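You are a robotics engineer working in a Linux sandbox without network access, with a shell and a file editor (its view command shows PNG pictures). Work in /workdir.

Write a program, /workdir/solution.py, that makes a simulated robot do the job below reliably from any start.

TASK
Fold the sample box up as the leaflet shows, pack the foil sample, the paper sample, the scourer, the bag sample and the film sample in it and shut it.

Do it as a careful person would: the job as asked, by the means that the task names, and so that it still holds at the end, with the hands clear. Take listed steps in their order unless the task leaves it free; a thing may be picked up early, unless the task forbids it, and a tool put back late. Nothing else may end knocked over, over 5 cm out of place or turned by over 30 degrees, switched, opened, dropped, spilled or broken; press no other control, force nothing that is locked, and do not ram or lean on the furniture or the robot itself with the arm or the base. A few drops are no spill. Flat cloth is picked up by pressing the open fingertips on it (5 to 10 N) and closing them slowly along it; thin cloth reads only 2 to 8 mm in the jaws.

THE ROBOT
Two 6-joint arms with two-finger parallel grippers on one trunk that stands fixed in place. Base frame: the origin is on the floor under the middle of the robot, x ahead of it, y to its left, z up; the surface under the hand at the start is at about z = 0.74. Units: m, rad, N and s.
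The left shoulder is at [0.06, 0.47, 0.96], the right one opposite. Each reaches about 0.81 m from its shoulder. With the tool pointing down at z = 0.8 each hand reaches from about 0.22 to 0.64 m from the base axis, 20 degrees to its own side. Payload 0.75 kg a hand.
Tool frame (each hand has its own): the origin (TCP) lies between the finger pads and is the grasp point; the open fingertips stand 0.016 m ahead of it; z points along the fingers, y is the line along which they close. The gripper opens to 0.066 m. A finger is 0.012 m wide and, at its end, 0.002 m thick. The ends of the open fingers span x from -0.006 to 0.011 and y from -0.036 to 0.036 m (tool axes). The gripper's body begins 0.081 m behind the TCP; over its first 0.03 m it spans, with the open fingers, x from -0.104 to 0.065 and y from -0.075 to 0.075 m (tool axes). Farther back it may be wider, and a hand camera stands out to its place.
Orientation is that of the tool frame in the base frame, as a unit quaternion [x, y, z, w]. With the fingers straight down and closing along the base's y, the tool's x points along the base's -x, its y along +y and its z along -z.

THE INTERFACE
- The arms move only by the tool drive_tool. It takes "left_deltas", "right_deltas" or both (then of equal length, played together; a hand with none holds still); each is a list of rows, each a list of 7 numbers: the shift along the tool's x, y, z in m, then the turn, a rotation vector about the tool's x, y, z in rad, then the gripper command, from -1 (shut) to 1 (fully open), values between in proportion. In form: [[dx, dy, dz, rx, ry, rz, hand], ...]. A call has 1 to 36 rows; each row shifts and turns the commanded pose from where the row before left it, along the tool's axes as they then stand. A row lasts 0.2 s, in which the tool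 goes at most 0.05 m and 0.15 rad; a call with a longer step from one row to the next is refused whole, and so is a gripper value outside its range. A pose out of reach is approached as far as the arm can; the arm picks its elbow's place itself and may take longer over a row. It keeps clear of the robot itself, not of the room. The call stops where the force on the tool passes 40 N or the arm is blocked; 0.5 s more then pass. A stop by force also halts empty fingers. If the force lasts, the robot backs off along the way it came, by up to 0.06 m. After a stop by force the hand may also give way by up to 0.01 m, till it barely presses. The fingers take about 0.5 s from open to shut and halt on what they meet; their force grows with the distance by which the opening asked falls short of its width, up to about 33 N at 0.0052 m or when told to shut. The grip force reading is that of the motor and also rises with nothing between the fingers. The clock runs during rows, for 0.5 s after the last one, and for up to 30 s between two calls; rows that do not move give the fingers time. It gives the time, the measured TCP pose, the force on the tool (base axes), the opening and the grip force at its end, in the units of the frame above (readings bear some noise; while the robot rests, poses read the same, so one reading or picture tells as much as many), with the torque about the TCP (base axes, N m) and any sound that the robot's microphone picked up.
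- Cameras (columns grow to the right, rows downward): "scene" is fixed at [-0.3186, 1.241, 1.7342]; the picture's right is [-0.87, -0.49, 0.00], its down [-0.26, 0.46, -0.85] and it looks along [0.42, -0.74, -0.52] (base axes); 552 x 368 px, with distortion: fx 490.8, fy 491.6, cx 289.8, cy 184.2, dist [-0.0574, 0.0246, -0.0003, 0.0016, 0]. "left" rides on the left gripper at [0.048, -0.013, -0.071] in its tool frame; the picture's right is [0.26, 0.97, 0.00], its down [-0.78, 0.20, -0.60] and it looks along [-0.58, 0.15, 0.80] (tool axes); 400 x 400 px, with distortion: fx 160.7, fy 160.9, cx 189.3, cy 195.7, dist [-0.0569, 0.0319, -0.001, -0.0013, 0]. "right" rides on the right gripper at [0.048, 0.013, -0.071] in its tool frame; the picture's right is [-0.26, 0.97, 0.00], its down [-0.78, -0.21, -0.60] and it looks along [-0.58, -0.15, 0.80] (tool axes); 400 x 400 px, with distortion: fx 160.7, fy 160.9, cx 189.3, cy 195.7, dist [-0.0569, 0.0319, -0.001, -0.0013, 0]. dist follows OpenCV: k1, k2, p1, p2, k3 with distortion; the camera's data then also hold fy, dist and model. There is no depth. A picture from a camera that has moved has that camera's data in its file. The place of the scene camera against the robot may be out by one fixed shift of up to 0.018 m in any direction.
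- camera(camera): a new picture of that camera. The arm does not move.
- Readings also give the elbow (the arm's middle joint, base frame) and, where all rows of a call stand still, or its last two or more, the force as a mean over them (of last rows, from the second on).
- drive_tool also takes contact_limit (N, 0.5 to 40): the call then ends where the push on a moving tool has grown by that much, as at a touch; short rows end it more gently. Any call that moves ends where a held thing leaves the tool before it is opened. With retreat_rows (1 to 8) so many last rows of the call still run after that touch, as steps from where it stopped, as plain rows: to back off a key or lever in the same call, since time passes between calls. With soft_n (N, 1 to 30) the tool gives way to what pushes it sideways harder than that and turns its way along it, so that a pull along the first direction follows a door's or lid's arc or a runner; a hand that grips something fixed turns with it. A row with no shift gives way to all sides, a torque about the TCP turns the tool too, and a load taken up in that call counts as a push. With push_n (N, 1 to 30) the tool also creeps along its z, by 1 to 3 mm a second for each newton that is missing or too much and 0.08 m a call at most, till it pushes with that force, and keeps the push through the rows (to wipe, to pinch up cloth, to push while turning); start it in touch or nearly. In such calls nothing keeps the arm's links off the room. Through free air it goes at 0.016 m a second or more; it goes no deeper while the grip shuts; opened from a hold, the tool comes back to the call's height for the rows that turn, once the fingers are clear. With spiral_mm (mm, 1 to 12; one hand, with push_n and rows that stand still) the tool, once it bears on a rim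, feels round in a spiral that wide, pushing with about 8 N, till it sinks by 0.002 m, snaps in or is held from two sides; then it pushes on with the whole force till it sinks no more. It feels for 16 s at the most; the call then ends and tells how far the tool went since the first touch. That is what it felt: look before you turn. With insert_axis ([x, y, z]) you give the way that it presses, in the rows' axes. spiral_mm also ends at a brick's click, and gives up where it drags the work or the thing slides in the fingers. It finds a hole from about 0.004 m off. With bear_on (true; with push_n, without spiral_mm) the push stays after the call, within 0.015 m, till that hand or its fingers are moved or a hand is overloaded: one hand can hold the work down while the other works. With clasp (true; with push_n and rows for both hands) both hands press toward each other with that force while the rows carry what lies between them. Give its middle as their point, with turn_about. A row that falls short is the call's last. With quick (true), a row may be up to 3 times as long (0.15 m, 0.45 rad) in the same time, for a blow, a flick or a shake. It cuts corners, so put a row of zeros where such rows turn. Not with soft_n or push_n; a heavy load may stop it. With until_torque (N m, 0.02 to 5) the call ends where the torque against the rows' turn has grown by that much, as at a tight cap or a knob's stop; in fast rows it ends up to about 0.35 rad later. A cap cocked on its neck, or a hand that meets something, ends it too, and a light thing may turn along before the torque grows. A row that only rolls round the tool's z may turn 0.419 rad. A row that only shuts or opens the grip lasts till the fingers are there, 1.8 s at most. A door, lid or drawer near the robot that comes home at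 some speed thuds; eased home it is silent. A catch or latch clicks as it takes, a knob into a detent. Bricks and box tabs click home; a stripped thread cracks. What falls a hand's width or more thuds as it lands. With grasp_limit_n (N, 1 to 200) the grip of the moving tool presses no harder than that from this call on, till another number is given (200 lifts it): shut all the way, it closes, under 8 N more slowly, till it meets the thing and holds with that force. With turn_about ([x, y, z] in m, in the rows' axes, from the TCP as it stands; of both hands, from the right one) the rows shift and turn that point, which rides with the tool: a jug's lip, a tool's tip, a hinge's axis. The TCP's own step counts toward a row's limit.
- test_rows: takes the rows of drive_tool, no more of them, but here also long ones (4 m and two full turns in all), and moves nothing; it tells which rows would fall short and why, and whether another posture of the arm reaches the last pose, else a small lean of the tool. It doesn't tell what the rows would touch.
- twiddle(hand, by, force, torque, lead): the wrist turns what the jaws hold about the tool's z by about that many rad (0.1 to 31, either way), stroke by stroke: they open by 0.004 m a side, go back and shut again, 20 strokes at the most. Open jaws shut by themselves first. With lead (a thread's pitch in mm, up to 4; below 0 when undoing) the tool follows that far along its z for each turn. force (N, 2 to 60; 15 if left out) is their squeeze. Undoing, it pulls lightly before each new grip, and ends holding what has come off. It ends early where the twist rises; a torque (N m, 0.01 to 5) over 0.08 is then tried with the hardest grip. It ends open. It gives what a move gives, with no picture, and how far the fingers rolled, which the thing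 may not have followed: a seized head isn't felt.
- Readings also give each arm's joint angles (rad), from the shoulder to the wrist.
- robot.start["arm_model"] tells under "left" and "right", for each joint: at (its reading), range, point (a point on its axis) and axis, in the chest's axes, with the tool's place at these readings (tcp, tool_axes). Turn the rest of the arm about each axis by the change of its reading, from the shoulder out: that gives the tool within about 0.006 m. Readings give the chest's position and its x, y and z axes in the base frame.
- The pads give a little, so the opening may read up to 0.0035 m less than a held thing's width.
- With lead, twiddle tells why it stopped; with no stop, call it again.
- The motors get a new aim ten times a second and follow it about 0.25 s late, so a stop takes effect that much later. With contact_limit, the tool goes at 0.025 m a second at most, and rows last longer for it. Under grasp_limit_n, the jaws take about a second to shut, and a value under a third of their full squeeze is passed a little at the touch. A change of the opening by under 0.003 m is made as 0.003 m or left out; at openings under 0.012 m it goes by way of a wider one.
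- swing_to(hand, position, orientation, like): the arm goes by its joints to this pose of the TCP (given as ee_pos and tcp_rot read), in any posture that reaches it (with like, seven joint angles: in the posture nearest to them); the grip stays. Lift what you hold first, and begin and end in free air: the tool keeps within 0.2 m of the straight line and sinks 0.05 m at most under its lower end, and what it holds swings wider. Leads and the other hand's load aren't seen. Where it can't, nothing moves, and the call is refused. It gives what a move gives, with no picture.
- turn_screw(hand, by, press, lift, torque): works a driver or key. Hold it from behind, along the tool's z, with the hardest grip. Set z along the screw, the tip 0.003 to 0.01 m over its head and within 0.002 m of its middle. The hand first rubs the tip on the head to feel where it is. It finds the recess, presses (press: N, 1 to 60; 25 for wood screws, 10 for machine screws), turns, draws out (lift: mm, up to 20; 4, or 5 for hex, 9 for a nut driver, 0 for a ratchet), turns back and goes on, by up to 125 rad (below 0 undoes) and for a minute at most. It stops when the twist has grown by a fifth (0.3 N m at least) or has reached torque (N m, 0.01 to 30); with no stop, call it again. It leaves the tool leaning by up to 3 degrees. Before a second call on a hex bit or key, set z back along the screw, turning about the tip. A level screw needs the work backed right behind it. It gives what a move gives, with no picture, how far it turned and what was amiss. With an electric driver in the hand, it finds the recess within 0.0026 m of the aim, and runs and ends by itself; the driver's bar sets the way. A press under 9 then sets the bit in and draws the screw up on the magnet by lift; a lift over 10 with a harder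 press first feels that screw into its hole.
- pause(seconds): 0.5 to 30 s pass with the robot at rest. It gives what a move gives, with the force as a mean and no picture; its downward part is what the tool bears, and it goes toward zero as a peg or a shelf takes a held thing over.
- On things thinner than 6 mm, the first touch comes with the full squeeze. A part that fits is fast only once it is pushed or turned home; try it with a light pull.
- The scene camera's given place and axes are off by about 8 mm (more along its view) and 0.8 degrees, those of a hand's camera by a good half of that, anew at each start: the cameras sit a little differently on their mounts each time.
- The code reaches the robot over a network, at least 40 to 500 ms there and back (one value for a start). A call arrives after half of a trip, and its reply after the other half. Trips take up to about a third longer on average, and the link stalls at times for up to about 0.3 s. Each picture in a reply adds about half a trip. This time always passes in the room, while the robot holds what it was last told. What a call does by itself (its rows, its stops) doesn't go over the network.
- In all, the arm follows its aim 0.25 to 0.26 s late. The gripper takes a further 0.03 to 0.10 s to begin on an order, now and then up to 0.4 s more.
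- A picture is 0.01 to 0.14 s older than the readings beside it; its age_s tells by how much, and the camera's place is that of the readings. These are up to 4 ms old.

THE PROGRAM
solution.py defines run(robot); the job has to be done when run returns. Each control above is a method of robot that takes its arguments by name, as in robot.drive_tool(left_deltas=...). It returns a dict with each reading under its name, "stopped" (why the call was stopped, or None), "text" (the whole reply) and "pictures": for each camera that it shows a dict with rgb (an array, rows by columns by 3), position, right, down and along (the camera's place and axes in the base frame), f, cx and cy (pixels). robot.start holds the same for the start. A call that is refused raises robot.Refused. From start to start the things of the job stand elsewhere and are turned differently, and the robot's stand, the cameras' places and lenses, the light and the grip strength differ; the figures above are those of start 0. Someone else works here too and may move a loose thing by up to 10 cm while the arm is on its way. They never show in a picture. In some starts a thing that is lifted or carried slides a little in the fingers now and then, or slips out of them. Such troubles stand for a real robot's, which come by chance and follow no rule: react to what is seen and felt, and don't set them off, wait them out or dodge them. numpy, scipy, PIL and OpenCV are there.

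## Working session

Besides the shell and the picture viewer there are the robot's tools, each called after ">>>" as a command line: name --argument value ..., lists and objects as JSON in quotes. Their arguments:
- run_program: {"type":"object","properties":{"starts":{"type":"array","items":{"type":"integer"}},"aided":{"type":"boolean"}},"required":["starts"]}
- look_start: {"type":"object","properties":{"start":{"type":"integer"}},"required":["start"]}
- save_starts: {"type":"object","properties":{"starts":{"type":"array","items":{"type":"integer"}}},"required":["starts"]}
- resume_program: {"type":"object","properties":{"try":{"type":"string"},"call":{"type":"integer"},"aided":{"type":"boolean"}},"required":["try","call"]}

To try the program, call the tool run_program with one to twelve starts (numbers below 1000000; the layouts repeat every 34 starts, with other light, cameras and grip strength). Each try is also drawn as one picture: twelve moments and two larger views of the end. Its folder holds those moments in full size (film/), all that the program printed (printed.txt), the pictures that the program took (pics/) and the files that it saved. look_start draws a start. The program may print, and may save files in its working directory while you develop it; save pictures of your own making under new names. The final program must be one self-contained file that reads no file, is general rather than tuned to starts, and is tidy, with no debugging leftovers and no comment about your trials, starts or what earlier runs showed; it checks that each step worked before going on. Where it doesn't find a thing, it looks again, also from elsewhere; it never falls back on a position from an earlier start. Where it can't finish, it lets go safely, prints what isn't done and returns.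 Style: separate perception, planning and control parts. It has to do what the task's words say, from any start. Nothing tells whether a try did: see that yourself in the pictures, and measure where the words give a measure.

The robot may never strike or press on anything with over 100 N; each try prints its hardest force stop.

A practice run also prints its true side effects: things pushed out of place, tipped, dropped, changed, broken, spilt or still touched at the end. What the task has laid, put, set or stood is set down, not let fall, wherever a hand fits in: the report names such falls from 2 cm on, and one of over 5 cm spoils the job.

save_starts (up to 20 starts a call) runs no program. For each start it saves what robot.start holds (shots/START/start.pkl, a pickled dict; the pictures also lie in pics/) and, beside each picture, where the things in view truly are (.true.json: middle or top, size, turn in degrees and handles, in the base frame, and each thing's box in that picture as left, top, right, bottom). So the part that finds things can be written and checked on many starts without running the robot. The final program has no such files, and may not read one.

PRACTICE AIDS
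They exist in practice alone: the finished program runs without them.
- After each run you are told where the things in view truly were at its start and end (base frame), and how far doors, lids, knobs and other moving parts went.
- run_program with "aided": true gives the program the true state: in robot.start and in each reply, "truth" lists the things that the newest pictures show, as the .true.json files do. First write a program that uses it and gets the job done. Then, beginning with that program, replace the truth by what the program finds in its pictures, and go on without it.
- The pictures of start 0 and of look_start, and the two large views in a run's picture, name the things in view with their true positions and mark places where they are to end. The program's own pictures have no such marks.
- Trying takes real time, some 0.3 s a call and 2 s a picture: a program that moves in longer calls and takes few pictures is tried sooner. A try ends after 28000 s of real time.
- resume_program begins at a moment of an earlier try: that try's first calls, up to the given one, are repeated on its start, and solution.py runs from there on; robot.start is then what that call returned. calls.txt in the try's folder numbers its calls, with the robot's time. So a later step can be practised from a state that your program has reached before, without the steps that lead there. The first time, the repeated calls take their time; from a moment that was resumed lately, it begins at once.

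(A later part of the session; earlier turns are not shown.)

```bash
cd /workdir && cat src/e_control.py src/e_moves2.py; cat dev/lk.py; cat src/z_dev.py
```

```text
# ======================================================================================================
# Control
# ======================================================================================================

class Link:
    """The connection to the robot, with its newest readings."""

    def __init__(self, robot):
        self.robot, self.readings = robot, dict(robot.start)
        self.arms = {hand: Arm(hand, self) for hand in HANDS}
        self.clicked = False                # whether a click has been heard

    def call(self, control, **arguments):
        """Runs one of the robot's controls; gives its reply, and what cut it short, if anything."""
        try:
            reply = getattr(self.robot, control)(**arguments)
        except self.robot.Refused as refusal:
            raise Trouble(f"{control} was refused: {refusal}")
        self.readings.update(reply)
        lines = reply["text"].split("\n")
        self.clicked |= any(line.startswith("heard") and "click" in line for line in lines)
        return reply, reply["stopped"] or next((line for line in lines if "out of reach" in line), None)

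    def forget_commands(self):
        """After a stop, the robot takes the poses that it measures as the commanded ones."""
        for arm in self.arms.values():
            arm.command = arm.reported


class Arm(Linkage):
    """Moves one arm to true poses, making up for its errors, its softness and its friction."""

    def __init__(self, hand, link):
        super().__init__(hand)
        self.hand, self.link = hand, link
        self.mount = inverse(self.reported) @ camera_of(link.readings["pictures"][hand])
        self.command = self.reported        # the pose that the robot has been told
        self.opening = OPEN                 # the gap that it has been told
        self.sense = np.zeros(6)            # which way each joint last went
        self.carrying = None                # the kind of sample that it holds
        self.barriers = [LEAFLET]           # what it has to keep off on its way
        self.restart()

    def restart(self):
        """Takes the arm's present pose as its goal, with no push."""
        self.goal, self.aimed = self.pose, self.joints
        self.push, self.trim = np.zeros(3), np.zeros(6)

    def reading(self, name):
        return np.array(self.link.readings[f"{self.hand}_{name}"], float)

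    @property
    def joints(self):
        return np.delete(self.reading("joint angles"), 2)

    @property
    def reported(self):
        return frame(Rotation.from_quat(self.reading("tcp_rot")).as_matrix(), self.reading("ee_pos") * 1000)

    @property
    def pose(self):
        return self.true_pose(self.joints)

    @property
    def gap(self):
        return float(self.reading("finger_gap")) * 1000

    def fingertip(self, base, side=0):
        """Where the tip of one finger (side 1 or -1 of the tool's y) is, in the frame `base`."""
        return apply(inverse(base) @ self.pose, [TIP_MIDDLE, side * (self.gap + 1) / 2, TIP])

    def check_grip(self):
        if self.carrying and self.gap < self.carrying.height - 5:
            lost, self.carrying = self.carrying, None
            raise Trouble(f"the {lost.name} has slipped out")

    def photograph(self, table_hue=None):
        """A view from the hand's camera, and the joint readings at which it was taken."""
        reply, _ = self.link.call("camera", camera=self.hand)
        picture = reply["pictures"][self.hand]
        q = Linkage(self.hand).joints_for(camera_of(picture) @ inverse(self.mount), self.joints)
        q = self.joints if q is None else q
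        return View(picture, self.camera_pose(q), table_hue), q

    def solve(self, pose, near):
        q = self.joints_for(pose, near)
        if q is None:
            raise Trouble(f"the {self.hand} hand cannot reach {np.round(pose[:3, 3])}")
        return q

    def way_to(self, pose):
        """The poses that the tool passes when the joints go evenly to a pose."""
        first, last = self.aimed, self.solve(pose, None)
        count = int(np.ceil(np.abs(last - first).max() / 0.12)) + 1
        return [self.true_pose(first + (last - first) * part) for part in np.linspace(0, 1, count + 1)[1:-1]]

    def swing(self, pose):
        """Goes through free air to a pose by the joints."""
        if any(distance(stop, kept_clear(self, stop)) > 0 for stop in self.way_to(pose)):
            self.glide(pose)
            return
        q = self.solve(pose, None)
        command, sense = self.read_pose(q), np.sign(q - self.joints)
        _, problem = self.link.call("swing_to", hand=self.hand, position=(command[:3, 3] / 1000).tolist(),
                                    orientation=Rotation.from_matrix(command[:3, :3]).as_quat().tolist(),
                                    like=np.insert(q, 2, 0).tolist())
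        if problem:
            self.link.forget_commands()
            raise Trouble(problem)
        self.restart()
        self.command, self.goal, self.aimed, self.sense = command, pose, q, sense

    def commands_for(self, poses, anew=False):
        """The poses to tell the robot for these true ones; with `anew`, first the one for the present goal."""
        commands = []
        for pose in poses:
            q = self.solve(pose, self.aimed)
            self.sense = np.clip(self.sense + (q - self.aimed) / 0.0015, -1, 1)
            for joints in [self.aimed, q] if anew and not commands else [q]:
                commands.append(self.read_pose(joints + self.lead(joints, self.sense, self.push) + self.trim))
            self.goal, self.aimed = pose, q
        return commands

    def move(self, *poses, gap=None, **options):
        """Goes along straight lines through poses."""
        self.opening = self.opening if gap is None else gap
        move_together({self: poses}, **options)

    def follow(self, stations, press=None, wait=0, **options):
        """Goes through (pose, gap) stations, one row each; `press` sets the downward push from now on."""
        if press is not None:
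            self.push = -press * UP
        rows = list(zip(self.commands_for([pose for pose, _ in stations]), [gap for _, gap in stations]))
        drive({self: rows + rows[-1:] * wait}, **options)

    def stay(self, gap=None, **options):
        """Keeps the goal while the gap or the push changes."""
        self.follow([(self.goal, self.opening if gap is None else gap)], **options)

    def correct(self, gain=0.8):
        """Lets the next moves make up for how far the joints now lag their aim."""
        self.trim = self.trim + gain * (self.aimed - self.joints)
        self.aimed = self.joints

    def relax(self):
        self.trim = np.zeros(6)

    def descend(self, *poses):
        """Comes down through poses, correcting the lag at each but the last."""
        for k, pose in enumerate(poses):
            if k:
                self.correct()
            self.move(pose, step=6 if k else 25)

    def rise(self, height):
        """Stops pushing and lifts the hand."""
        if self.push.any():
            self.stay(press=0)
        self.move(above(self, self.goal, height))

    def glide(self, pose):
        """Goes by the joints to a pose without sinking on the way, slowly enough for a carried thing."""
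        floor = min(self.goal[2, 3], pose[2, 3])
        way = [kept_clear(self, above(self, stop, max(0.0, floor - stop[2, 3]))) for stop in self.way_to(pose)]
        self.move(*way, pose, step=40, turn=0.14)


def move_together(routes, step=28, turn=0.1, **options):
    """Takes one or both arms along straight lines through equally many poses."""
    paths = {arm: [arm.goal] for arm in routes}
    for poses in zip(*routes.values()):
        count = max(step_count(paths[arm][-1], pose, step, turn) for arm, pose in zip(routes, poses))
        for arm, pose in zip(routes, poses):
            paths[arm] += [between(paths[arm][-1], pose, (k + 1) / count) for k in range(count)]
    drive({arm: [(command, arm.opening) for command in arm.commands_for(path[1:], anew=True)]
           for arm, path in paths.items()}, **options)


def rows_between(first, last, count, gap):
    """Rows of drive_tool that lead from one commanded pose to another."""
    turn, move = turn_of(first[:3, :3].T @ last[:3, :3]) / count, (last - first)[:3, 3] / count / 1000
    grip = np.clip(2 * gap / OPEN - 1, -1, 1)
    return [np.r_[move @ first[:3, :3] @ turned(k * turn), turn, grip].tolist() for k in range(count)]


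def drive(plans, **options):
    """Sends each arm's (command, gap) stations to the robot, in as few calls as they fit."""
    arms, stations = list(plans), list(zip(*plans.values()))
    link = arms[0].link
    while stations:
        rows, ends, commands = {arm: [] for arm in arms}, [0], [arm.command for arm in arms]
        for station in stations:
            count = max(step_count(command, pose, 48, 0.145) for command, (pose, _) in zip(commands, station))
            if ends[-1] and ends[-1] + count > 36:
                break
            for arm, command, (pose, gap) in zip(arms, commands, station):
                rows[arm] += rows_between(command, pose, count, gap)
            commands, sent = [pose for pose, _ in station], station
            ends.append(ends[-1] + count)
        _, problem = link.call("drive_tool", **{f"{arm.hand}_deltas": rows[arm] for arm in arms}, **options)
        for arm, (command, gap) in zip(arms, sent):
            arm.command, arm.opening = command, gap
        stations = stations[stations_passed(link, arms, problem, ends) if problem else len(ends) - 1:]


def stations_passed(link, arms, problem, ends):
    """How far a call got that was cut short. It goes on only if card left the jaws or a sample settled in them."""
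    link.forget_commands()
    if "held thing" not in problem:
        raise Trouble(problem)
    for arm in arms:
        arm.check_grip()
    for helper in link.arms.values():
        if helper not in arms and helper.push.any():
            helper.stay()
    row = re.search(r"row (\d+)", problem)
    return int(np.searchsorted(ends, int(row.group(1)))) - 1 if row else len(ends) - 1


# ------------------------------------------------------------------------------------------------------
# Moves with a sample
# ------------------------------------------------------------------------------------------------------

SAMPLE_SQUEEZE = 8.0


def pick_up(arm, kind, pose):
    """From just over a sample: comes down, takes it lightly and lifts it off."""
    arm.correct()
    arm.descend(shift(z=22) @ pose, shift(z=8) @ pose, pose)
    arm.stay(gap=0, wait=6, grasp_limit_n=SAMPLE_SQUEEZE)
    if not kind.height - 5 < arm.gap < kind.width + 8:
        raise Trouble(f"the jaws missed the {kind.name}")
    arm.carrying = kind
    arm.move(shift(z=12) @ pose, step=6)
    arm.relax()


def set_down(arm, pose, height, aside=(0, 0)):
    """Carries the sample at a height over the table, comes down `aside` of a pose, eases it there and lets go."""
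    def raised(pose):
        return above(arm, pose, max(20.0, TABLE + height - pose[2, 3]))

    entry, width = shift(*aside) @ pose, arm.carrying.width
    arm.move(raised(arm.goal), step=20)
    arm.check_grip()
    arm.glide(raised(entry))
    arm.move(shift(z=min(arm.goal[2, 3] - pose[2, 3], 72)) @ entry, step=20)
    arm.correct()
    arm.descend(shift(z=30) @ entry, shift(z=12) @ entry)
    arm.correct()
    arm.move(shift(z=7) @ pose, shift(z=0.5) @ pose, step=6)
    arm.check_grip()
    arm.carrying = None
    arm.stay(gap=width + 6, wait=3)
    arm.move(shift(z=25) @ pose, step=10)
    arm.relax()
    arm.move(shift(z=70) @ pose, above(arm, pose, 150))


exec(open('/workdir/dev/lib.py').read())
def rundir(r): return sorted(glob.glob('/workdir/runs/%s*'%r))[-1]
def looks(r): return pickle.load(open(rundir(r)+'/looks.pkl','rb'))
def log(r): return pickle.load(open(rundir(r)+'/log.pkl','rb'))
def view_of(l): return View(l['picture'],l['camera'],l['hue'])
NAMES={n:n.replace('far','left').replace('near','right').replace('wing','lid wing').replace('flap','lid flap') for n in PANELS}
def true_angles(l): return {n:l['truth'][m]['now'] for n,m in NAMES.items() if m in l['truth'] and 'now' in l['truth'][m]}
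def tbox(l,off=(2,7.7,.6)):
    b=l['truth']['sample box']; return Box(np.array([b['centre'][0]*1000,b['centre'][1]*1000,wrap(b['yaw']+180)])+off,true_angles(l))
def draw_all(l,box,k=2,crop=None,alledges=False):
    v=view_of(l); o=v.outline(box.shape,box.frames()); im=cv2.resize(l['picture']['rgb'],None,fx=k,fy=k,interpolation=cv2.INTER_CUBIC)
    inner,outer=(sample_at(v.card,o.pixels+j*o.normals) for j in (-3,3))
    if alledges:
        for p in v.project(box.shape.placed(box.frames())): cv2.circle(im,(int((p[0]+.5)*k),int((p[1]+.5)*k)),0,(0,0,255),-1)
    for p,i,u in zip(o.pixels,inner,outer): cv2.circle(im,(int((p[0]+.5)*k),int((p[1]+.5)*k)),1,(0,255,0) if i>.5 and u<.5 else (255,0,0) if i<.4 or u>.6 else (255,255,0),-1)
    return im if crop is None else im[:crop*k]
class _U(pickle.Unpickler):
    def persistent_load(s,p): return None if p=='robot' else KINDS[p] if isinstance(p,int) else globals()[p]
def state(r,n=None):
    fs=sorted(glob.glob(rundir(r)+'/state_*.pkl'),key=lambda f:int(f.split('_')[-1][:-4]))
    if not fs: return state(*re.findall(r"\('(\d+_start\d+)', ?(\d+)\)",open(rundir(r)+'/solution.py').read())[0][:1])
    return _U(open(fs[-1] if n is None else rundir(r)+'/state_%d.pkl'%n,'rb')).load()[0]
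def trace(r,a,b,hands=HANDS,parts=(),off=None):
    job=state(r); G=log(r); L=looks(r)
    off=gauge(r) if off is None else off
    for n,c,k,rep,T in G:
        if a<=n<=b and 'time' in rep:
            box=tbox(dict(truth=T),off); s=''
            for h in hands:
                q=np.delete(np.array(rep[h+'_joint angles']),2); p=apply(inverse(box.pose)@job.arms[h].true_pose(q),[4,0,16])
                s+=' %s(%.0f %.0f %.0f)g%.0f/%.0f F(%.0f %.0f %.0f)'%(h[0],*p,rep[h+'_finger_gap']*1000,rep[h+'_grasp_force'],*rep[h+'_ft_force'])
            print(n,c[:2],'t%.0f'%rep['time'],'[%.0f %.0f %.1f]'%tuple(box.place),s,*['%.0f'%box.angles[p] for p in parts],rep['stopped'] or '')
def gauge(r):
    e=np.array([[float(x) for x in m] for m in re.findall(r' e\((\S+) (\S+) (\S+)\)',open(rundir(r)+'/out.txt').read())]); return np.median(e,0) if len(e) else np.zeros(3)


# ---------------- dev hooks
import pickle, traceback, sys, io
_out=open('out.txt','w'); _T={}; _log=[]; _n=[0]; _looks=[]; _job=[None]
def P(*a): print(*a,file=_out,flush=True)
_NAMES={n:n.replace('far','left').replace('near','right').replace('wing','lid wing').replace('flap','lid flap') for n in PANELS}
def _note(r):
    for t in r.get('truth',None) or []: _T[t['name'].replace('sample box ','')]={**t,'n':_n[0]}
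_call=Link.call
def _logged(self,control,**k):
    _n[0]+=1
    r,problem=_call(self,control,**k); _note(r)
    _log.append((_n[0],control,k,{a:b for a,b in r.items() if a not in('pictures','truth')},dict(_T)))
    if r.get('stopped') or 'out of reach' in r['text']: P('  #%d STOP'%_n[0],(r['stopped'] or [l for l in r['text'].split('\n') if 'out of reach' in l][0])[:130])
    for l in r['text'].split('\n'):
        if l.startswith('heard'): P('  #%d'%_n[0],l)
    return r,problem
Link.call=_logged
_photo=Arm.photograph
def _photograph(self,table_hue=None):
    v,q=_photo(self,table_hue); v.tag=len(_looks)
    _looks.append(dict(n=_n[0],hand=self.hand,picture=self.link.readings['pictures'][self.hand],camera=v.camera,hue=v.table_hue,q=q,tool=self.true_pose(q),gap=self.gap,truth=dict(_T),box=(_job[0].box.place,_job[0].box.angles),step=_job[0].step,lying={k.name:p for k,p in _job[0].lying.items()}))
    return v,q
Arm.photograph=_photograph
def _ab(n): return ''.join(w[0] for w in n.split())+('d' if n=='lid' else '')
def _true_place():
    b=_T.get('sample box'); return None if b is None else np.array([b['centre'][0]*1000,b['centre'][1]*1000,wrap(b['yaw']+180)])
_update=Job.update_box
def _update_box(self,views,loose):
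    before=self.box
    for v in views: _looks[v.tag].update(loose=loose,group=views[0].tag)
    try: _update(self,views,loose)
    finally:
        b=self.box; tp=_true_place(); tr=lambda n:_T.get(_NAMES[n],{}).get('now')
        names=[n for n in PANELS if n in loose or (tr(n) is not None and abs(tr(n)-b.angles[n])>4.5 and _T[_NAMES[n]]['n']>_n[0]-4)]
        P('  #%d t%.0f'%(_n[0],self.left.link.readings['time']),np.round(b.place,1).tolist(),'' if tp is None else 'e(%.0f %.0f %.1f)'%tuple(b.place-tp),'a%.2f'%box_agreement(views,b),' '.join('%s%s=%.0f%s'%('' if n in loose else '~',_ab(n),b.angles[n],'' if tr(n) is None else '/%.0f'%tr(n)) for n in names))
Job.update_box=_update_box
def _wrap_move(name):
    f=globals()[name]
    def g(*a,**k):
        r=f(*a,**k); P('  #%d %s'%(_n[0],name),*[x for x in a if isinstance(x,str)],*[x.name for x in a if isinstance(x,Kind)],'' if r is None else r,*(['g%.1f'%a[0].gap] if name=='pick_up' else [])); return r
    globals()[name]=g
for _name in ('pick_up','latch_front_wall'): _wrap_move(_name)
_print=print
def print(*a,**k):
    if 'file' not in k: _print(' !',*[str(x)[:150] for x in a],file=_out,flush=True)
    _print(*a,**k)
class _Pk(pickle.Pickler):
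    def persistent_id(s,o):
        if isinstance(o,type) and globals().get(o.__name__) is o and o.__module__==Job.__module__: return o.__name__
        if o is _job[0].left.link.robot: return 'robot'
        if isinstance(o,Kind): return KINDS.index(o)
def _save(job,k):
    r=job.left.link.readings; keep=r.pop('pictures',None)
    with open('state_%d.pkl'%_n[0],'wb') as f: _Pk(f).dump((job,k,_n[0],_T))
    r['pictures']=keep
def _load(f,robot):
    class U(pickle.Unpickler):
        def persistent_load(s,p): return robot if p=='robot' else KINDS[p] if isinstance(p,int) else globals()[p]
    return U(open(f,'rb')).load()
def run(robot):
    if RESUME:
        job,first,_n[0],T=_load('/workdir/runs/%s/state_%d.pkl'%RESUME,robot); _T.update(T)
    else: job,first=Job(robot),0
    _job[0]=job; _note(robot.start)
    try:
        for k,(name,step) in list(enumerate(job.steps()))[first:]:
            if STOP and STOP in name: break
            job.step=name; P('%d #%d t%.0f %s'%(k,_n[0],job.left.link.readings['time'],name)); step(); _save(job,k+1)
            if k==0: P('  cal',np.round(job.box.place,1),'' if _true_place() is None else np.round(job.box.place-_true_place(),1),*[np.degrees(a.errors[:6]).round(1) for a in job.arms.values()])
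            if k==1: P('  ',*['%s%s'%(n[:2],np.round(p-([*np.array(_T[n]['centre'][:2])*1000,_T[n]['yaw']] if n in _T else 0)).astype(int)) for n,p in ((k.name,p) for k,p in job.lying.items())])
    except Trouble as e:
        P('FAILED',e)
        if type(robot).__name__=='Mock': raise
        job.left.link.call('camera',camera='scene')
    except Exception:
        if type(robot).__name__=='Mock': raise
        P(traceback.format_exc()[-900:])
    finally:
        P('end #%d t%.0f'%(_n[0],job.left.link.readings['time']),' '.join('%s=%.0f'%(_ab(n),_T[m]['now']) for n,m in _NAMES.items() if m in _T and 'now' in _T[m]))
        pickle.dump(_log,open('log.pkl','wb')); pickle.dump(_looks,open('looks.pkl','wb'))
```

```bash
cd /workdir && cat src/e_moves.py
```

```text
# ------------------------------------------------------------------------------------------------------
# Moves on the box
# ------------------------------------------------------------------------------------------------------

Hold = namedtuple("Hold", "spot azimuth lean spin force gap")
ROLL_AT = -55               # where along the front wall it is pinched: at one tab, with room to press over the other


def hold_down(arm, box, hold):
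    """Presses the fingertips on the card so that the box stays put while the other hand works."""
    rotation = aim(hold.azimuth, hold.lean, hold.spin)
    high, low = (fingertip_at(box.pose, (*hold.spot, z), rotation, lowest_edge(rotation)) for z in (110, CARD))
    arm.swing(high)
    arm.move(low, gap=hold.gap, step=25)
    arm.stay(press=hold.force)


def drag(box, place, spots, press=16):
    """Slides the box to a place with each arm's open fingertips pressed on its spot."""
    def at(part, spot, z=CARD):
        return fingertip_at(on_table(*(box.place + (place - box.place) * part)), (*spot, z), DOWN)

    for arm, spot in spots.items():
        arm.swing(at(0, spot, 90))
        arm.opening = OPEN
    move_together({arm: [at(0, spot)] for arm, spot in spots.items()})
    for arm in spots:
        arm.push = -press * UP
    move_together({arm: [arm.goal] for arm in spots})
    for arm, spot in spots.items():
        way = (at(1, spot) - at(0, spot))[:3, 3]
        arm.push += 0.35 * press * way / (np.linalg.norm(way) + 5)
    routes = {arm: [shift(*(arm.pose - arm.goal)[:2, 3]) @ at(part, spot) for part in (0.25, 0.5, 0.75, 1)]
              for arm, spot in spots.items()}
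    move_together(routes, step=12, turn=0.04)
    for _ in range(2):
        lags = {arm: (route[-1] - arm.pose)[:2, 3] for arm, route in routes.items()}
        if max(np.linalg.norm(lag) for lag in lags.values()) > 4:
            move_together({arm: [shift(*np.clip(lag, -10, 10)) @ arm.goal] for arm, lag in lags.items()}, step=8)
    for arm in spots:
        arm.restart()
    move_together({arm: [arm.goal, shift(z=2) @ arm.goal, shift(z=90) @ arm.goal] for arm in spots})


def lift(arm, box, name, along, flip, top, squeeze, inset=None):
    """Breaks the crease of a flat panel: one finger presses beside the crease, the other levers up the edge."""
    panel, width = PANELS[name], panel_width(name)
    wide = OPEN if inset is None else width + inset
    tight, edge = wide - 16, panel.hinge + width
    base = box.pose @ frame(rot("z", panel.outward))

    def beside(out, z):
        return straddle(base, 0, (edge + out, along, z), -6, wide, flip, 1)

    def at(z, tilt):
        return straddle(base, 0, (edge - wide + 1.5, along, z), tilt, wide - 2, flip, -1)

    arm.swing(above(arm, beside(5, 20), 75))
    arm.opening = wide
    arm.descend(*(beside(5, z) for z in (20, 8, 0)))
    arm.push, out = -3 * UP, 5
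    for _ in range(4):
        short = arm.fingertip(base, flip)[0] - (edge - 1.5)
        if short > 1:
            out -= min(short + 1, 6)
            arm.move(beside(out, 0), step=3)
    edge = arm.fingertip(base, flip)[0] - 0.5
    arm.push = -(18 + squeeze / 2) * UP - squeeze / 2 * base[:3, 0]
    arm.follow([(at(CARD + 2, -4.5), wide), (at(CARD, -3), wide)])
    arm.follow([(at(CARD, -2.5), tight)], wait=3, grasp_limit_n=0.65 * squeeze)
    for tilts in ([-2, -1.5, -1, -0.5, 0, 1, 2, 3.5, 5, 7.5, 10, 12.5, 15], range(18, 31, 3), range(33, top + 1, 3)):
        arm.follow([(at(CARD + 2 * sin(max(tilt, 0)), tilt), tight) for tilt in tilts], grasp_limit_n=squeeze)
        if arm.gap < tight + 2:
            break
    release = (6, tight), (10, tight), (14, OPEN), (20, OPEN), (30, OPEN)
    arm.follow([(at(z, tilts[-1]), gap) for z, gap in release], press=0)
    arm.move(at(90, 0))


class Scoop:
    """Poses for turning a panel over with the outer finger of the open hand, and the first part of that move."""

    def __init__(self, arm, box, name, along, flip, lean=0):
        self.arm, self.box, self.name, self.along, self.flip, self.lean = arm, box, name, along, flip, lean
        self.panel, self.width = PANELS[name], panel_width(name)

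    def at(self, out, up, tilt=-5):
        point = (self.panel.hinge + out, self.along, up)
        return straddle(self.box.pose, self.panel.outward, point, tilt, OPEN, self.flip, 1, self.lean)

    def around(self, angle, radius):
        return self.at(radius * cos(angle), radius * sin(angle) + CARD / 2)

    def angle(self):
        """The panel's angle, from where the finger is."""
        out, _, up = self.arm.fingertip(self.box.pose @ frame(rot("z", self.panel.outward)), self.flip)
        lever = np.array([out - self.panel.hinge, up - CARD / 2])
        return bearing(lever) + np.degrees(2.5 / np.linalg.norm(lever))

    def get_behind(self, height):
        self.arm.swing(self.at(self.width + 8, 90))
        self.arm.opening = OPEN
        self.arm.descend(self.at(self.width + 8, max(25, height + 15)), self.at(self.width + 8, height))

    def start(self):
        """Slides the finger under the raised edge and takes the panel up to 60 degrees."""
        now, width = self.box.angles[self.name], self.width
        low = np.clip(width * sin(0.6 * now) - 8, 2, 0.54 * width)
        self.get_behind(low)
        self.arm.move(*(self.at(width * cos(angle) - 5, np.clip(width * sin(angle) - 13, low, 0.54 * width))
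                        for angle in (now, 25, 35, 45, 60) if angle >= now), step=8)
        self.arm.correct(0.6)


def overfold(arm, holder, box, name, along, flip, top, lean=0):
    """Turns a lifted panel far over, so that it springs back to about upright.

    The hard last part goes straight down, which keeps the joints' friction out of the force reading.
    """
    scoop, held_at = Scoop(arm, box, name, along, flip, lean), holder.pose
    size = scoop.width / 55.4
    scoop.start()
    arm.move(*(scoop.at(out * size, up * size) for out, up in ((4, 44), (-17, 41), (-37, 31))), step=15)
    scoop.box = box.changed(box.place + np.r_[(holder.pose - held_at)[:2, 3], 0])
    for _ in range(7):
        if scoop.angle() < top - 2.5:
            arm.correct()
            arm.move(scoop.around(top - 3, 35), step=10)
    arm.relax()
    arm.move(scoop.at(-22 * size, 42 * size), scoop.at(8, 44 * size), scoop.at(14, 95), step=25)


def crease_flap(arm, box, top=112):
    """Turns the lifted flap only just past upright: it has to keep its spring to hold the lid shut."""
    scoop = Scoop(arm, box, "flap", 0, -1)
    scoop.start()
    arm.move(scoop.at(2, 32), scoop.around(top - 4, 36), step=12)
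    for _ in range(2):
        if scoop.angle() < top - 4:
            arm.correct()
            arm.move(arm.goal, step=10)
    arm.relax()
    arm.move(scoop.at(10, 40), scoop.at(34, 44), scoop.at(38, 95), step=25)


def ear_direction(name, angle):
    """The direction in which an ear of an upright side points."""
    return np.array([-ENDS[name.split()[0]] * sin(angle), np.sign(PANELS[name].outward) * cos(angle), 0])


def ear_root(name):
    return np.array([ENDS[name.split()[0]] * 109, np.sign(PANELS[name].outward) * 85.6, 0])


def twist_ear(arm, box, name, top=145):
    """Pinches an ear from above and turns it inward, over the edge of the flat wall beside it."""
    now, depth, outward = box.angles[name], 39, np.sign(ear_root(name)) * [1, 0, 0]
    leaning = depth * cos(box.angles[PANELS[name].parent]) * outward
    clear = 6 * outward + 3 * UP        # tips the side outward, so that the ear's foot passes over the floor's edge

    def at(angle, z, flip, offset=0):
        along = ear_direction(name, max(angle, -5))
        x, fingers = flip * (cos(12) * along + sin(12) * UP), sin(12) * along - cos(12) * UP
        point = ear_root(name) + offset + 42 * ear_direction(name, angle) + z * UP
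        return fingertip_at(box.pose, point, np.array([x, np.cross(fingers, x), fingers]).T)

    def room(flip):
        postures = [arm.joints_for(at(angle, depth, flip)) for angle in np.linspace(now, top, 20)]
        if any(q is None for q in postures):
            return -1
        return Linkage.LIMITS[1, 5] - np.abs(np.unwrap([q[5] for q in postures])).max()

    def turn(first, last):
        angles = np.linspace(first, last, int(abs(last - first) / 7.5) + 2)[1:]
        arm.move(*(at(angle, depth, flip, clear) for angle in angles), turn=0.14)

    flip = max((1, -1), key=room)
    arm.swing(above(arm, at(now, 62, flip, leaning), 38))
    arm.opening = 40
    arm.descend(at(now, 62, flip, leaning), at(now, depth, flip, leaning))
    arm.stay(gap=0, wait=3, grasp_limit_n=30)
    if arm.gap < 1.2:
        raise Trouble(f"the jaws missed the {name}")
    arm.relax()
    turn(now, top)
    turn(top, 80)
    arm.stay(gap=30, wait=2)
    arm.move(at(80, 85, flip))


def nip_ear(arm, box, name, flip, lean, nip=8):
    """Leads a turned-in ear further round and nips it against its side, so that it springs back to square.

    The nip is brief: a crease sets with time, and an ear that stays too far in gets under the inner wall.
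    """
    side, way = PANELS[name].parent, np.prod(np.sign(ear_root(name)[:2]))
    root = 109 + 45 * max(0.0, cos(box.angles[side]))

    def at(inner, outer, forward, z=39):
        """Pose and gap for the two pads' distances outward, and their distance forward, from the ear's crease."""
        point = (root + outer, way * (85.6 + forward), z)
        return straddle(box.pose, PANELS[side].outward, point, 0, outer - inner, flip, 1, lean), outer - inner

    over, arm.opening = at(-34, 17, 38, 64)
    arm.swing(above(arm, over, 25))
    arm.descend(over, at(-34, 17, 38)[0])
    arm.follow([at(-35, 17, 28), at(-36, 17, 19), at(-38, 17, 10), at(-38, 16, 1), at(-36, 13, -8), at(-32, 8, -16)])
    arm.correct(0.4)
    arm.follow([at(-27, 5, -24), at(-21, 3, -30), at(-15, 1, -34), at(-nip - 3, 0, -36), at(-nip, 0, -36)],
               grasp_limit_n=30)
    arm.relax()
    arm.follow([at(-20, -2, -30), at(-32, -3, -16), at(-38, -3, 0), *(at(-38, -3, 4, z) for z in (60, 80, 100))])


def front_slope(box):
    """The inner wall's angle to the table."""
    return sum(box.angles[name] for name in ("front wall", "wall top", "inner wall"))


def turn_inner_wall(arm, box):
    """Turns the lifted inner wall over to beyond upright."""
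    scoop, now = Scoop(arm, box, "inner wall", 0, 1), front_slope(box)
    width, at = scoop.width, scoop.at
    low = max(width * sin(now) - 11, 2)
    scoop.get_behind(low)
    rising = [at(width * cos(angle) - 10, max(low, width * sin(angle) - 9))
              for angle in range(25, 66, 10) if angle > now]
    arm.move(at(width * cos(now) - 8, low), *rising, at(-2, 38, 5), at(-14, 35, 14), at(-24, 28, 14), step=8)
    arm.relax()
    arm.move(at(-10, 40, 5), at(20, 40), at(28, 95), step=25)


def hoist_front_wall(arm, box, top=58):
    """Pinches the standing inner wall and pulls it up and over, which breaks the front wall's crease."""
    now, slope = box.angles["front wall"], front_slope(box)

    def at(wall, inner, out=32):
        y, z = np.array([89, CARD / 2]) + 62 * polar(wall) + out * polar(inner)
        return straddle(box.pose, 90, (y, 0, z), inner - 90, -1, 1, -1)

    arm.swing(shift(z=20) @ at(now, slope, 76))
    arm.move(at(now, slope, 76), at(now, slope, 38), gap=44)
    arm.correct()
    arm.follow([(at(now, slope), 0)], wait=5, grasp_limit_n=12)
    arm.move(*(at(wall, slope + 0.8 * (wall - now)) for wall in np.linspace(now, top, 6)[1:]), step=15)
    arm.follow([(at(top / 2, slope + top / 2 - now), gap) for gap in (0, OPEN)], wait=2)
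    arm.move(at(0.4 * top, slope + 0.4 * top - now, 76))


def roll_front_wall(arm, box):
    """Stands the front wall up with one finger behind it, and shuts the jaws to roll the inner wall down inside."""
    now = box.angles["front wall"]

    def at(y, z, tilt=-12, gap=OPEN):
        return straddle(box.pose, 90, (y, ROLL_AT, z), tilt, gap, 1, 1)

    def behind(angle, press):
        y, z = np.array([89, CARD / 2]) + 63 * polar(angle) + CARD / 2 * polar(angle - 90)
        return y - 11 * min(0.21, cos(angle) / sin(angle)) - press, max(z - 11, 2)

    def jaws(angle, height, crease=(89, 63.5), squeeze=0, out=0):
        span = np.array([90.5, height]) - (crease - 45 * polar(angle) + CARD / 2 * polar(angle + 90))
        gap = np.linalg.norm(span)
        return at(91.5 + out, height, min(bearing(span), 3), gap), max(gap - squeeze, 0)

    y, z = behind(now, -12)
    arm.swing(at(y + 18, 105))
    arm.move(at(y + 18, 95), at(y + 14, z + 30), at(y, z), gap=OPEN)
    arm.correct()
    arm.move(*(at(*behind(angle, press), tilt) for angle, press, tilt in
               ((now, 3, -12), (35, 5, -12), (48, 6, -16), (60, 7, -26), (72, 7, -38)) if angle >= now), step=8)
    for _ in range(3):
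        arm.correct()
        arm.move(at(95, 53, -60), step=6)
        if arm.fingertip(box.pose, 1)[1] < 97.5:
            break
    arm.follow([(at(96, 54, -60, gap), gap) for gap in (60, 54)], wait=2, grasp_limit_n=60)
    arm.follow([jaws(angle, z, out=6) for angle, z in ((-48, 53), (-38, 53), (-28, 51), (-18, 48), (-8, 43))], press=4)
    for stations, press in (([jaws(0, 37, out=6), jaws(7, 32, out=5)], 8),
                            ([jaws(14, 27, out=5), jaws(20, 23, out=4)], 11),
                            ([jaws(28, 17, (88, 63), out=3), jaws(35, 13, (87.5, 63), 0, 2)], 11),
                            ([jaws(42, 13, (87, 62.5), 2, 2), jaws(50, 13, (86.5, 62), 3, 1)], 7)):
        arm.correct(0.4)
        arm.follow(stations, press=press, wait=1)
    arm.follow([jaws(57, 13, (86, 61.5), 4), jaws(65, 13, (85, 60.5), 5), jaws(72, 13, (84, 59.5), 6),
                jaws(80, 13, (83, 58), 8), jaws(90, 13, (82.3, 57), 10)], press=4, wait=4)


def latch_front_wall(pincher, presser, box):
    """With the rolled wall pinched by one hand, presses its top with the other until the tabs click home."""
    def top(z):
        return fingertip_at(box.pose, (-69, 94, z), aim(86, 80), TIP_EDGES[1])

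    link, pinch = pincher.link, pincher.goal
    presser.swing(shift(-20, -50, 30) @ top(100))
    presser.opening = 0
    presser.descend(top(85), top(70), top(64))
    for (squeeze, sway), force in itertools.product(((5, 0), (3, -3), (9, 3), (4, 0)), (14, 22, 28, 32)):
        if force == 14:
            swayed = shift(*sway * box.pose[:3, 1]) @ pinch
            pincher.follow([(swayed, 0)], press=6, wait=3, grasp_limit_n=squeeze)
        presser.follow([(top(60), 0)], press=force, wait=2)
        if link.clicked:
            break
    presser.stay(press=14)
    pincher.stay(gap=30, press=0, wait=3)
    if link.clicked:
        presser.follow([(top(59), 0)], press=26, wait=2)
        pincher.rise(100)
    else:
        pincher.follow([(straddle(box.pose, 90, (96, ROLL_AT, z), tilt, OPEN, 1, 1), OPEN)
                        for z, tilt in ((15, 0), (20, -12), (30, -25), (45, -38), (55, -50), (75, -50), (105, -35))])
    presser.follow([(top(80), 0)], press=0, wait=2)
    presser.move(shift(0, -50, 80) @ presser.goal)


def shift_box(arm, box, place):
    """Slides the box to a place by its latched front wall."""
    def at(place, z):
        return straddle(on_table(*place), 90, (85.6, 0, z), 0, -1, 1, -1)

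    arm.swing(at(box.place, 120))
    arm.opening = 40
    arm.descend(at(box.place, 70), at(box.place, 38))
    arm.stay(gap=0, wait=5, grasp_limit_n=12)
    arm.move(at(place, 38), step=10, turn=0.04)
    arm.correct()
    arm.move(arm.goal)
    arm.stay(gap=40, wait=2)
    arm.relax()
    arm.rise(90)


def lid_point(angle, out, up=0.0):
    """y and z of a point on the lid, `out` from its crease, with the back wall raised first and then the lid turned."""
    crease = np.array([-89, CARD / 2]) + 55 * polar(180 - min(angle, 90))
    return crease + out * polar(180 - angle) + up * polar(90 - angle)


def hoist_back_wall(arm, box, top=62):
    """Pinches the near wing and pulls the lid up by it, which breaks the back wall's crease."""
    now = box.angles["back wall"]

    def at(angle, up=28):
        return box.pose @ frame(aim(90, 15 + 11 * angle / top - angle, 180), (-104.4, *lid_point(angle, 52, up)))

    arm.swing(at(now, 110))
    arm.opening = 36
    arm.descend(at(now, 72), at(now, 50), at(now, 31))
    arm.correct()
    arm.follow([(at(now), 0)], wait=7, grasp_limit_n=12)
    for angles in np.split(np.linspace(now, top, 7)[1:], 2):
        arm.move(*map(at, angles), step=25)
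        arm.correct(0.6)
    arm.relax()
    arm.move(at(0.68 * top), at(0.35 * top))
    arm.stay(gap=36, wait=2)
    arm.move(at(0.35 * top, 110))


def shut_lid(tucker, raiser, box):
    """One hand raises the lid from behind and lowers it; the other steadies the box, then tucks the flap in."""
    low = 60 if box.angles["lid"] < 12 else 42      # once the lid's crease is soft, the back wall needs its own push

    def lid(angle):
        y, z = lid_point(angle, np.interp(angle, [10, 40, 95, 125, 150], [138, 115, low, low, 60]), -CARD)
        gap = np.interp(angle, [40, 85], [0, OPEN])
        tilt = min(56, np.degrees(np.arccos(np.clip((y + 91.5) / 67, -1, 1)))) if angle > 90 else 56
        return straddle(box.pose, 90, (y, 0, z), tilt, gap, 1, 1), gap

    def caught():
        return (raiser.pose - raiser.goal)[2, 3] > 9

    def finger(y, z):
        return fingertip_at(box.pose, (0, y, z), aim(-85, 72))

    def flap(angle, out):
        return finger(*lid_point(155, 168) + out * polar(25 - angle) + 4 * polar(115 - angle))

    def tuck(inward):
        tucker.move(finger(110, 74), finger(132, 84), finger(128, 125), flap(25, 36))
        tucker.correct()
        tucker.move(*(flap(angle, 31) for angle in (50, 65, 80, 92, 105)), step=10)
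        tucker.correct(0.7)
        move_together({tucker: [finger(y - inward, z) for y, z in ((70, 87), (71, 76), (73, 69))],
                       raiser: [lid(angle)[0] for angle in (161, 166, 171)]}, step=6)
        tucker.move(finger(110, 78))
        raiser.follow([lid(angle) for angle in (173, 176, 179)])
        raiser.follow([lid(180)], press=8, wait=2)

    tucker.swing(finger(100, 110))
    tucker.opening = 0
    tucker.descend(finger(78, 85), finger(78, 72), finger(78, 63))
    tucker.follow([(finger(78, 62), 0)], press=12)

    first = min(box.angles["back wall"], 40) - 8
    under = lid(first)[0]
    raiser.swing(shift(0, -90, 100) @ under)
    raiser.move(shift(0, -70, 20) @ under, under, gap=0)
    raiser.follow([lid(angle) for angle in np.linspace(first, 90, 17)[1:]])
    raiser.follow([lid(angle) for angle in range(95, 141, 5)])
    raiser.correct()
    raiser.follow([lid(angle) for angle in np.linspace(140, 155, 5)[1:]])
    if caught():
        raise Trouble("a wing has caught on a side")

    tucker.follow([(finger(78, 66), 0)], press=0)
    for inward in (0, 4, 7):
        tuck(inward)
        if not caught():
            break
        raiser.follow([lid(angle) for angle in (175, 168, 160, 151, 155)], press=0)
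    else:
        raise Trouble("the flap has caught on the front wall")

    raiser.follow([lid(178)], press=0)
    raiser.move(shift(0, -20, 70) @ lid(180)[0])
    raiser.move(shift(0, -90, 10) @ raiser.goal)
    tucker.descend(finger(90, 82), finger(70, 76), finger(70, 63))
    tucker.follow([(finger(70, 61), 0)], press=22, wait=2)
    tucker.rise(70)
```

```bash
cd /workdir && ls runs/104_start241 | head -40; sed -n '630,660p' runs/104_start241/calls.txt | cut -c1-220; tail -40 runs/104_start241/out.txt | cut -c1-250; ls runs/104_start241/pics | tail -50
```

```text
calls.txt
film
film.png
log.pkl
looks.pkl
out.txt
pics
printed.txt
solution.py
state_178.pkl
state_260.pkl
state_278.pkl
state_311.pkl
state_369.pkl
state_412.pkl
state_42.pkl
state_446.pkl
state_450.pkl
state_53.pkl
state_537.pkl
state_557.pkl
state_576.pkl
state_595.pkl
state_616.pkl
state_636.pkl
state_78.pkl
state_93.pkl
630 950.6 s drive_tool
631 952.1 s drive_tool
632 953.7 s drive_tool
633 955.1 s drive_tool
634 956.5 s drive_tool
635 958.3 s drive_tool
636 958.6 s camera
637 963.4 s drive_tool
638 963.5 s camera
639 965.5 s drive_tool
640 965.6 s camera
641 967.8 s swing_to
642 967.9 s camera
643 969.0 s swing_to
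644 969.1 s camera
645 970.4 s swing_to
646 970.5 s camera
647 975.7 s drive_tool
648 975.8 s camera
649 978.1 s swing_to
650 978.2 s camera
651 979.3 s swing_to
652 979.4 s camera
653 980.6 s swing_to
654 980.7 s camera
655 985.8 s drive_tool
656 985.9 s camera
657 987.9 s drive_tool
658 988.0 s camera
659 990.2 s swing_to
660 990.3 s camera
  #311 t434 [421.2, 26.0, -4.8] e(4 6 0.2) a0.97 ns=81/82 nfe=-41/-35 nbe=-31/-35
8 #311 t434 fold in the near ears
  #315 t438 [420.7, 25.8, -4.6] e(4 6 0.4) a0.95 nfe=-37/-35
  #327 t462 [414.2, 27.5, -2.7] e(5 5 0.3) a0.93 ns=82/83 nfe=74/75
  #337 t475 [414.0, 27.2, -2.8] e(5 5 0.2) a0.93 ns=82/83 nfe=89/89
  #347 t489 [418.7, 26.4, -3.0] e(4 4 1.0) a0.99 nbe=-29/-29
  #359 t512 [415.5, 25.5, -3.1] e(5 5 0.9) a0.99 ns=81/83 nbe=75/74
  #369 t525 [415.3, 25.1, -2.7] e(5 4 0.3) a0.99 ns=82/83 nbe=89/89
9 #369 t525 raise the front wall
  #389 t554 [414.9, 19.7, -2.8] e(4 6 1.2) a0.99 iw=16/15
  #402 t576 [415.2, 18.9, -3.0] e(4 6 1.0) a0.98 iw=59/56
  #412 t592 [415.2, 19.2, -3.0] e(4 6 1.0) a0.96 fw=22/19 iw=54/56
10 #412 t592 roll the inner wall over and latch it
  #421 STOP stopped in row 3 (left hand): the held thing left the tool; the commanded pose is now the measured one
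  #435 heard: click, click
  #441 latch_front_wall 
  #446 t645 [417.4, 15.0, -3.7] e(2 5 1.3) a0.99 fw=85/90 ~wt=90/80 ~iw=90/99
11 #446 t645 place the box for its lid
  #450 t648 [418.0, 18.1, -4.0] e(3 8 1.0) a0.98 ~wt=90/80 ~iw=90/99
12 #450 t648 crease the lid's wings and flap
  #468 t677 [421.4, 15.5, -2.9] e(3 6 1.1) a0.99 ~wt=90/80 nw=13/14
  #484 t700 [418.8, 15.9, -3.9] e(3 5 1.1) a0.99 ~wt=90/80 fw=15/13
  #501 t724 [420.0, 19.0, -4.2] e(4 5 0.8) a0.99 ~wt=90/80 ~iw=90/99 f=21/17
  #516 t750 [421.0, 19.3, -2.5] e(3 4 0.5) a0.99 ~iw=90/99 nw=88/88
  #527 t773 [421.5, 17.2, -3.4] e(3 3 0.6) a0.99 ~iw=90/99 fw=88/89
  #537 t788 [420.9, 19.2, -2.9] e(3 4 1.1) a0.99 ~iw=90/99 f=54/52
13 #537 t788 raise the back wall
  #557 t824 [420.7, 18.6, -3.2] e(3 4 0.8) a0.99 ~wt=90/80 ~iw=90/99 bw=16/16
14 #557 t824 place the box for packing
  #564 t832 [420.2, 21.5, -3.4] e(2 7 0.6) a0.98 ~wt=90/80 ~iw=90/99
  #576 t851 [389.3, 34.0, -0.5] e(2 7 0.5) a0.97 ~wt=90/78 ~iw=90/101
15 #576 t851 pack the foil sample
  #585 pick_up foil sample  g33.3
16 #595 t883 pack the paper sample
  #606 pick_up paper sample  g33.3
17 #616 t923 pack the scourer
  #626 pick_up scourer  g41.2
18 #636 t958 pack the bag sample
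FAILED it did not take
end #715 t1055 fw=90 wt=78 iw=101 bw=16 ld=-2 f=52 fs=89 ffe=90 fbe=88 fw=89 ns=89 nfe=90 nbe=88 nw=88
725_right.json
725_right.png
727_right.json
727_right.png
729_right.json
729_right.png
731_right.json
731_right.png
733_right.json
733_right.png
735_right.json
735_right.png
737_right.json
737_right.png
739_right.json
739_right.png
741_right.json
741_right.png
743_right.json
743_right.png
745_right.json
745_right.png
747_right.json
747_right.png
749_right.json
749_right.png
751_right.json
751_right.png
753_right.json
753_right.png
755_right.json
755_right.png
757_right.json
757_right.png
759_right.json
759_right.png
761_right.json
761_right.png
763_right.json
763_right.png
765_right.json
765_right.png
768_right.json
768_right.png
770_right.json
770_right.png
772_right.json
772_right.png
773_scene.json
773_scene.png
```

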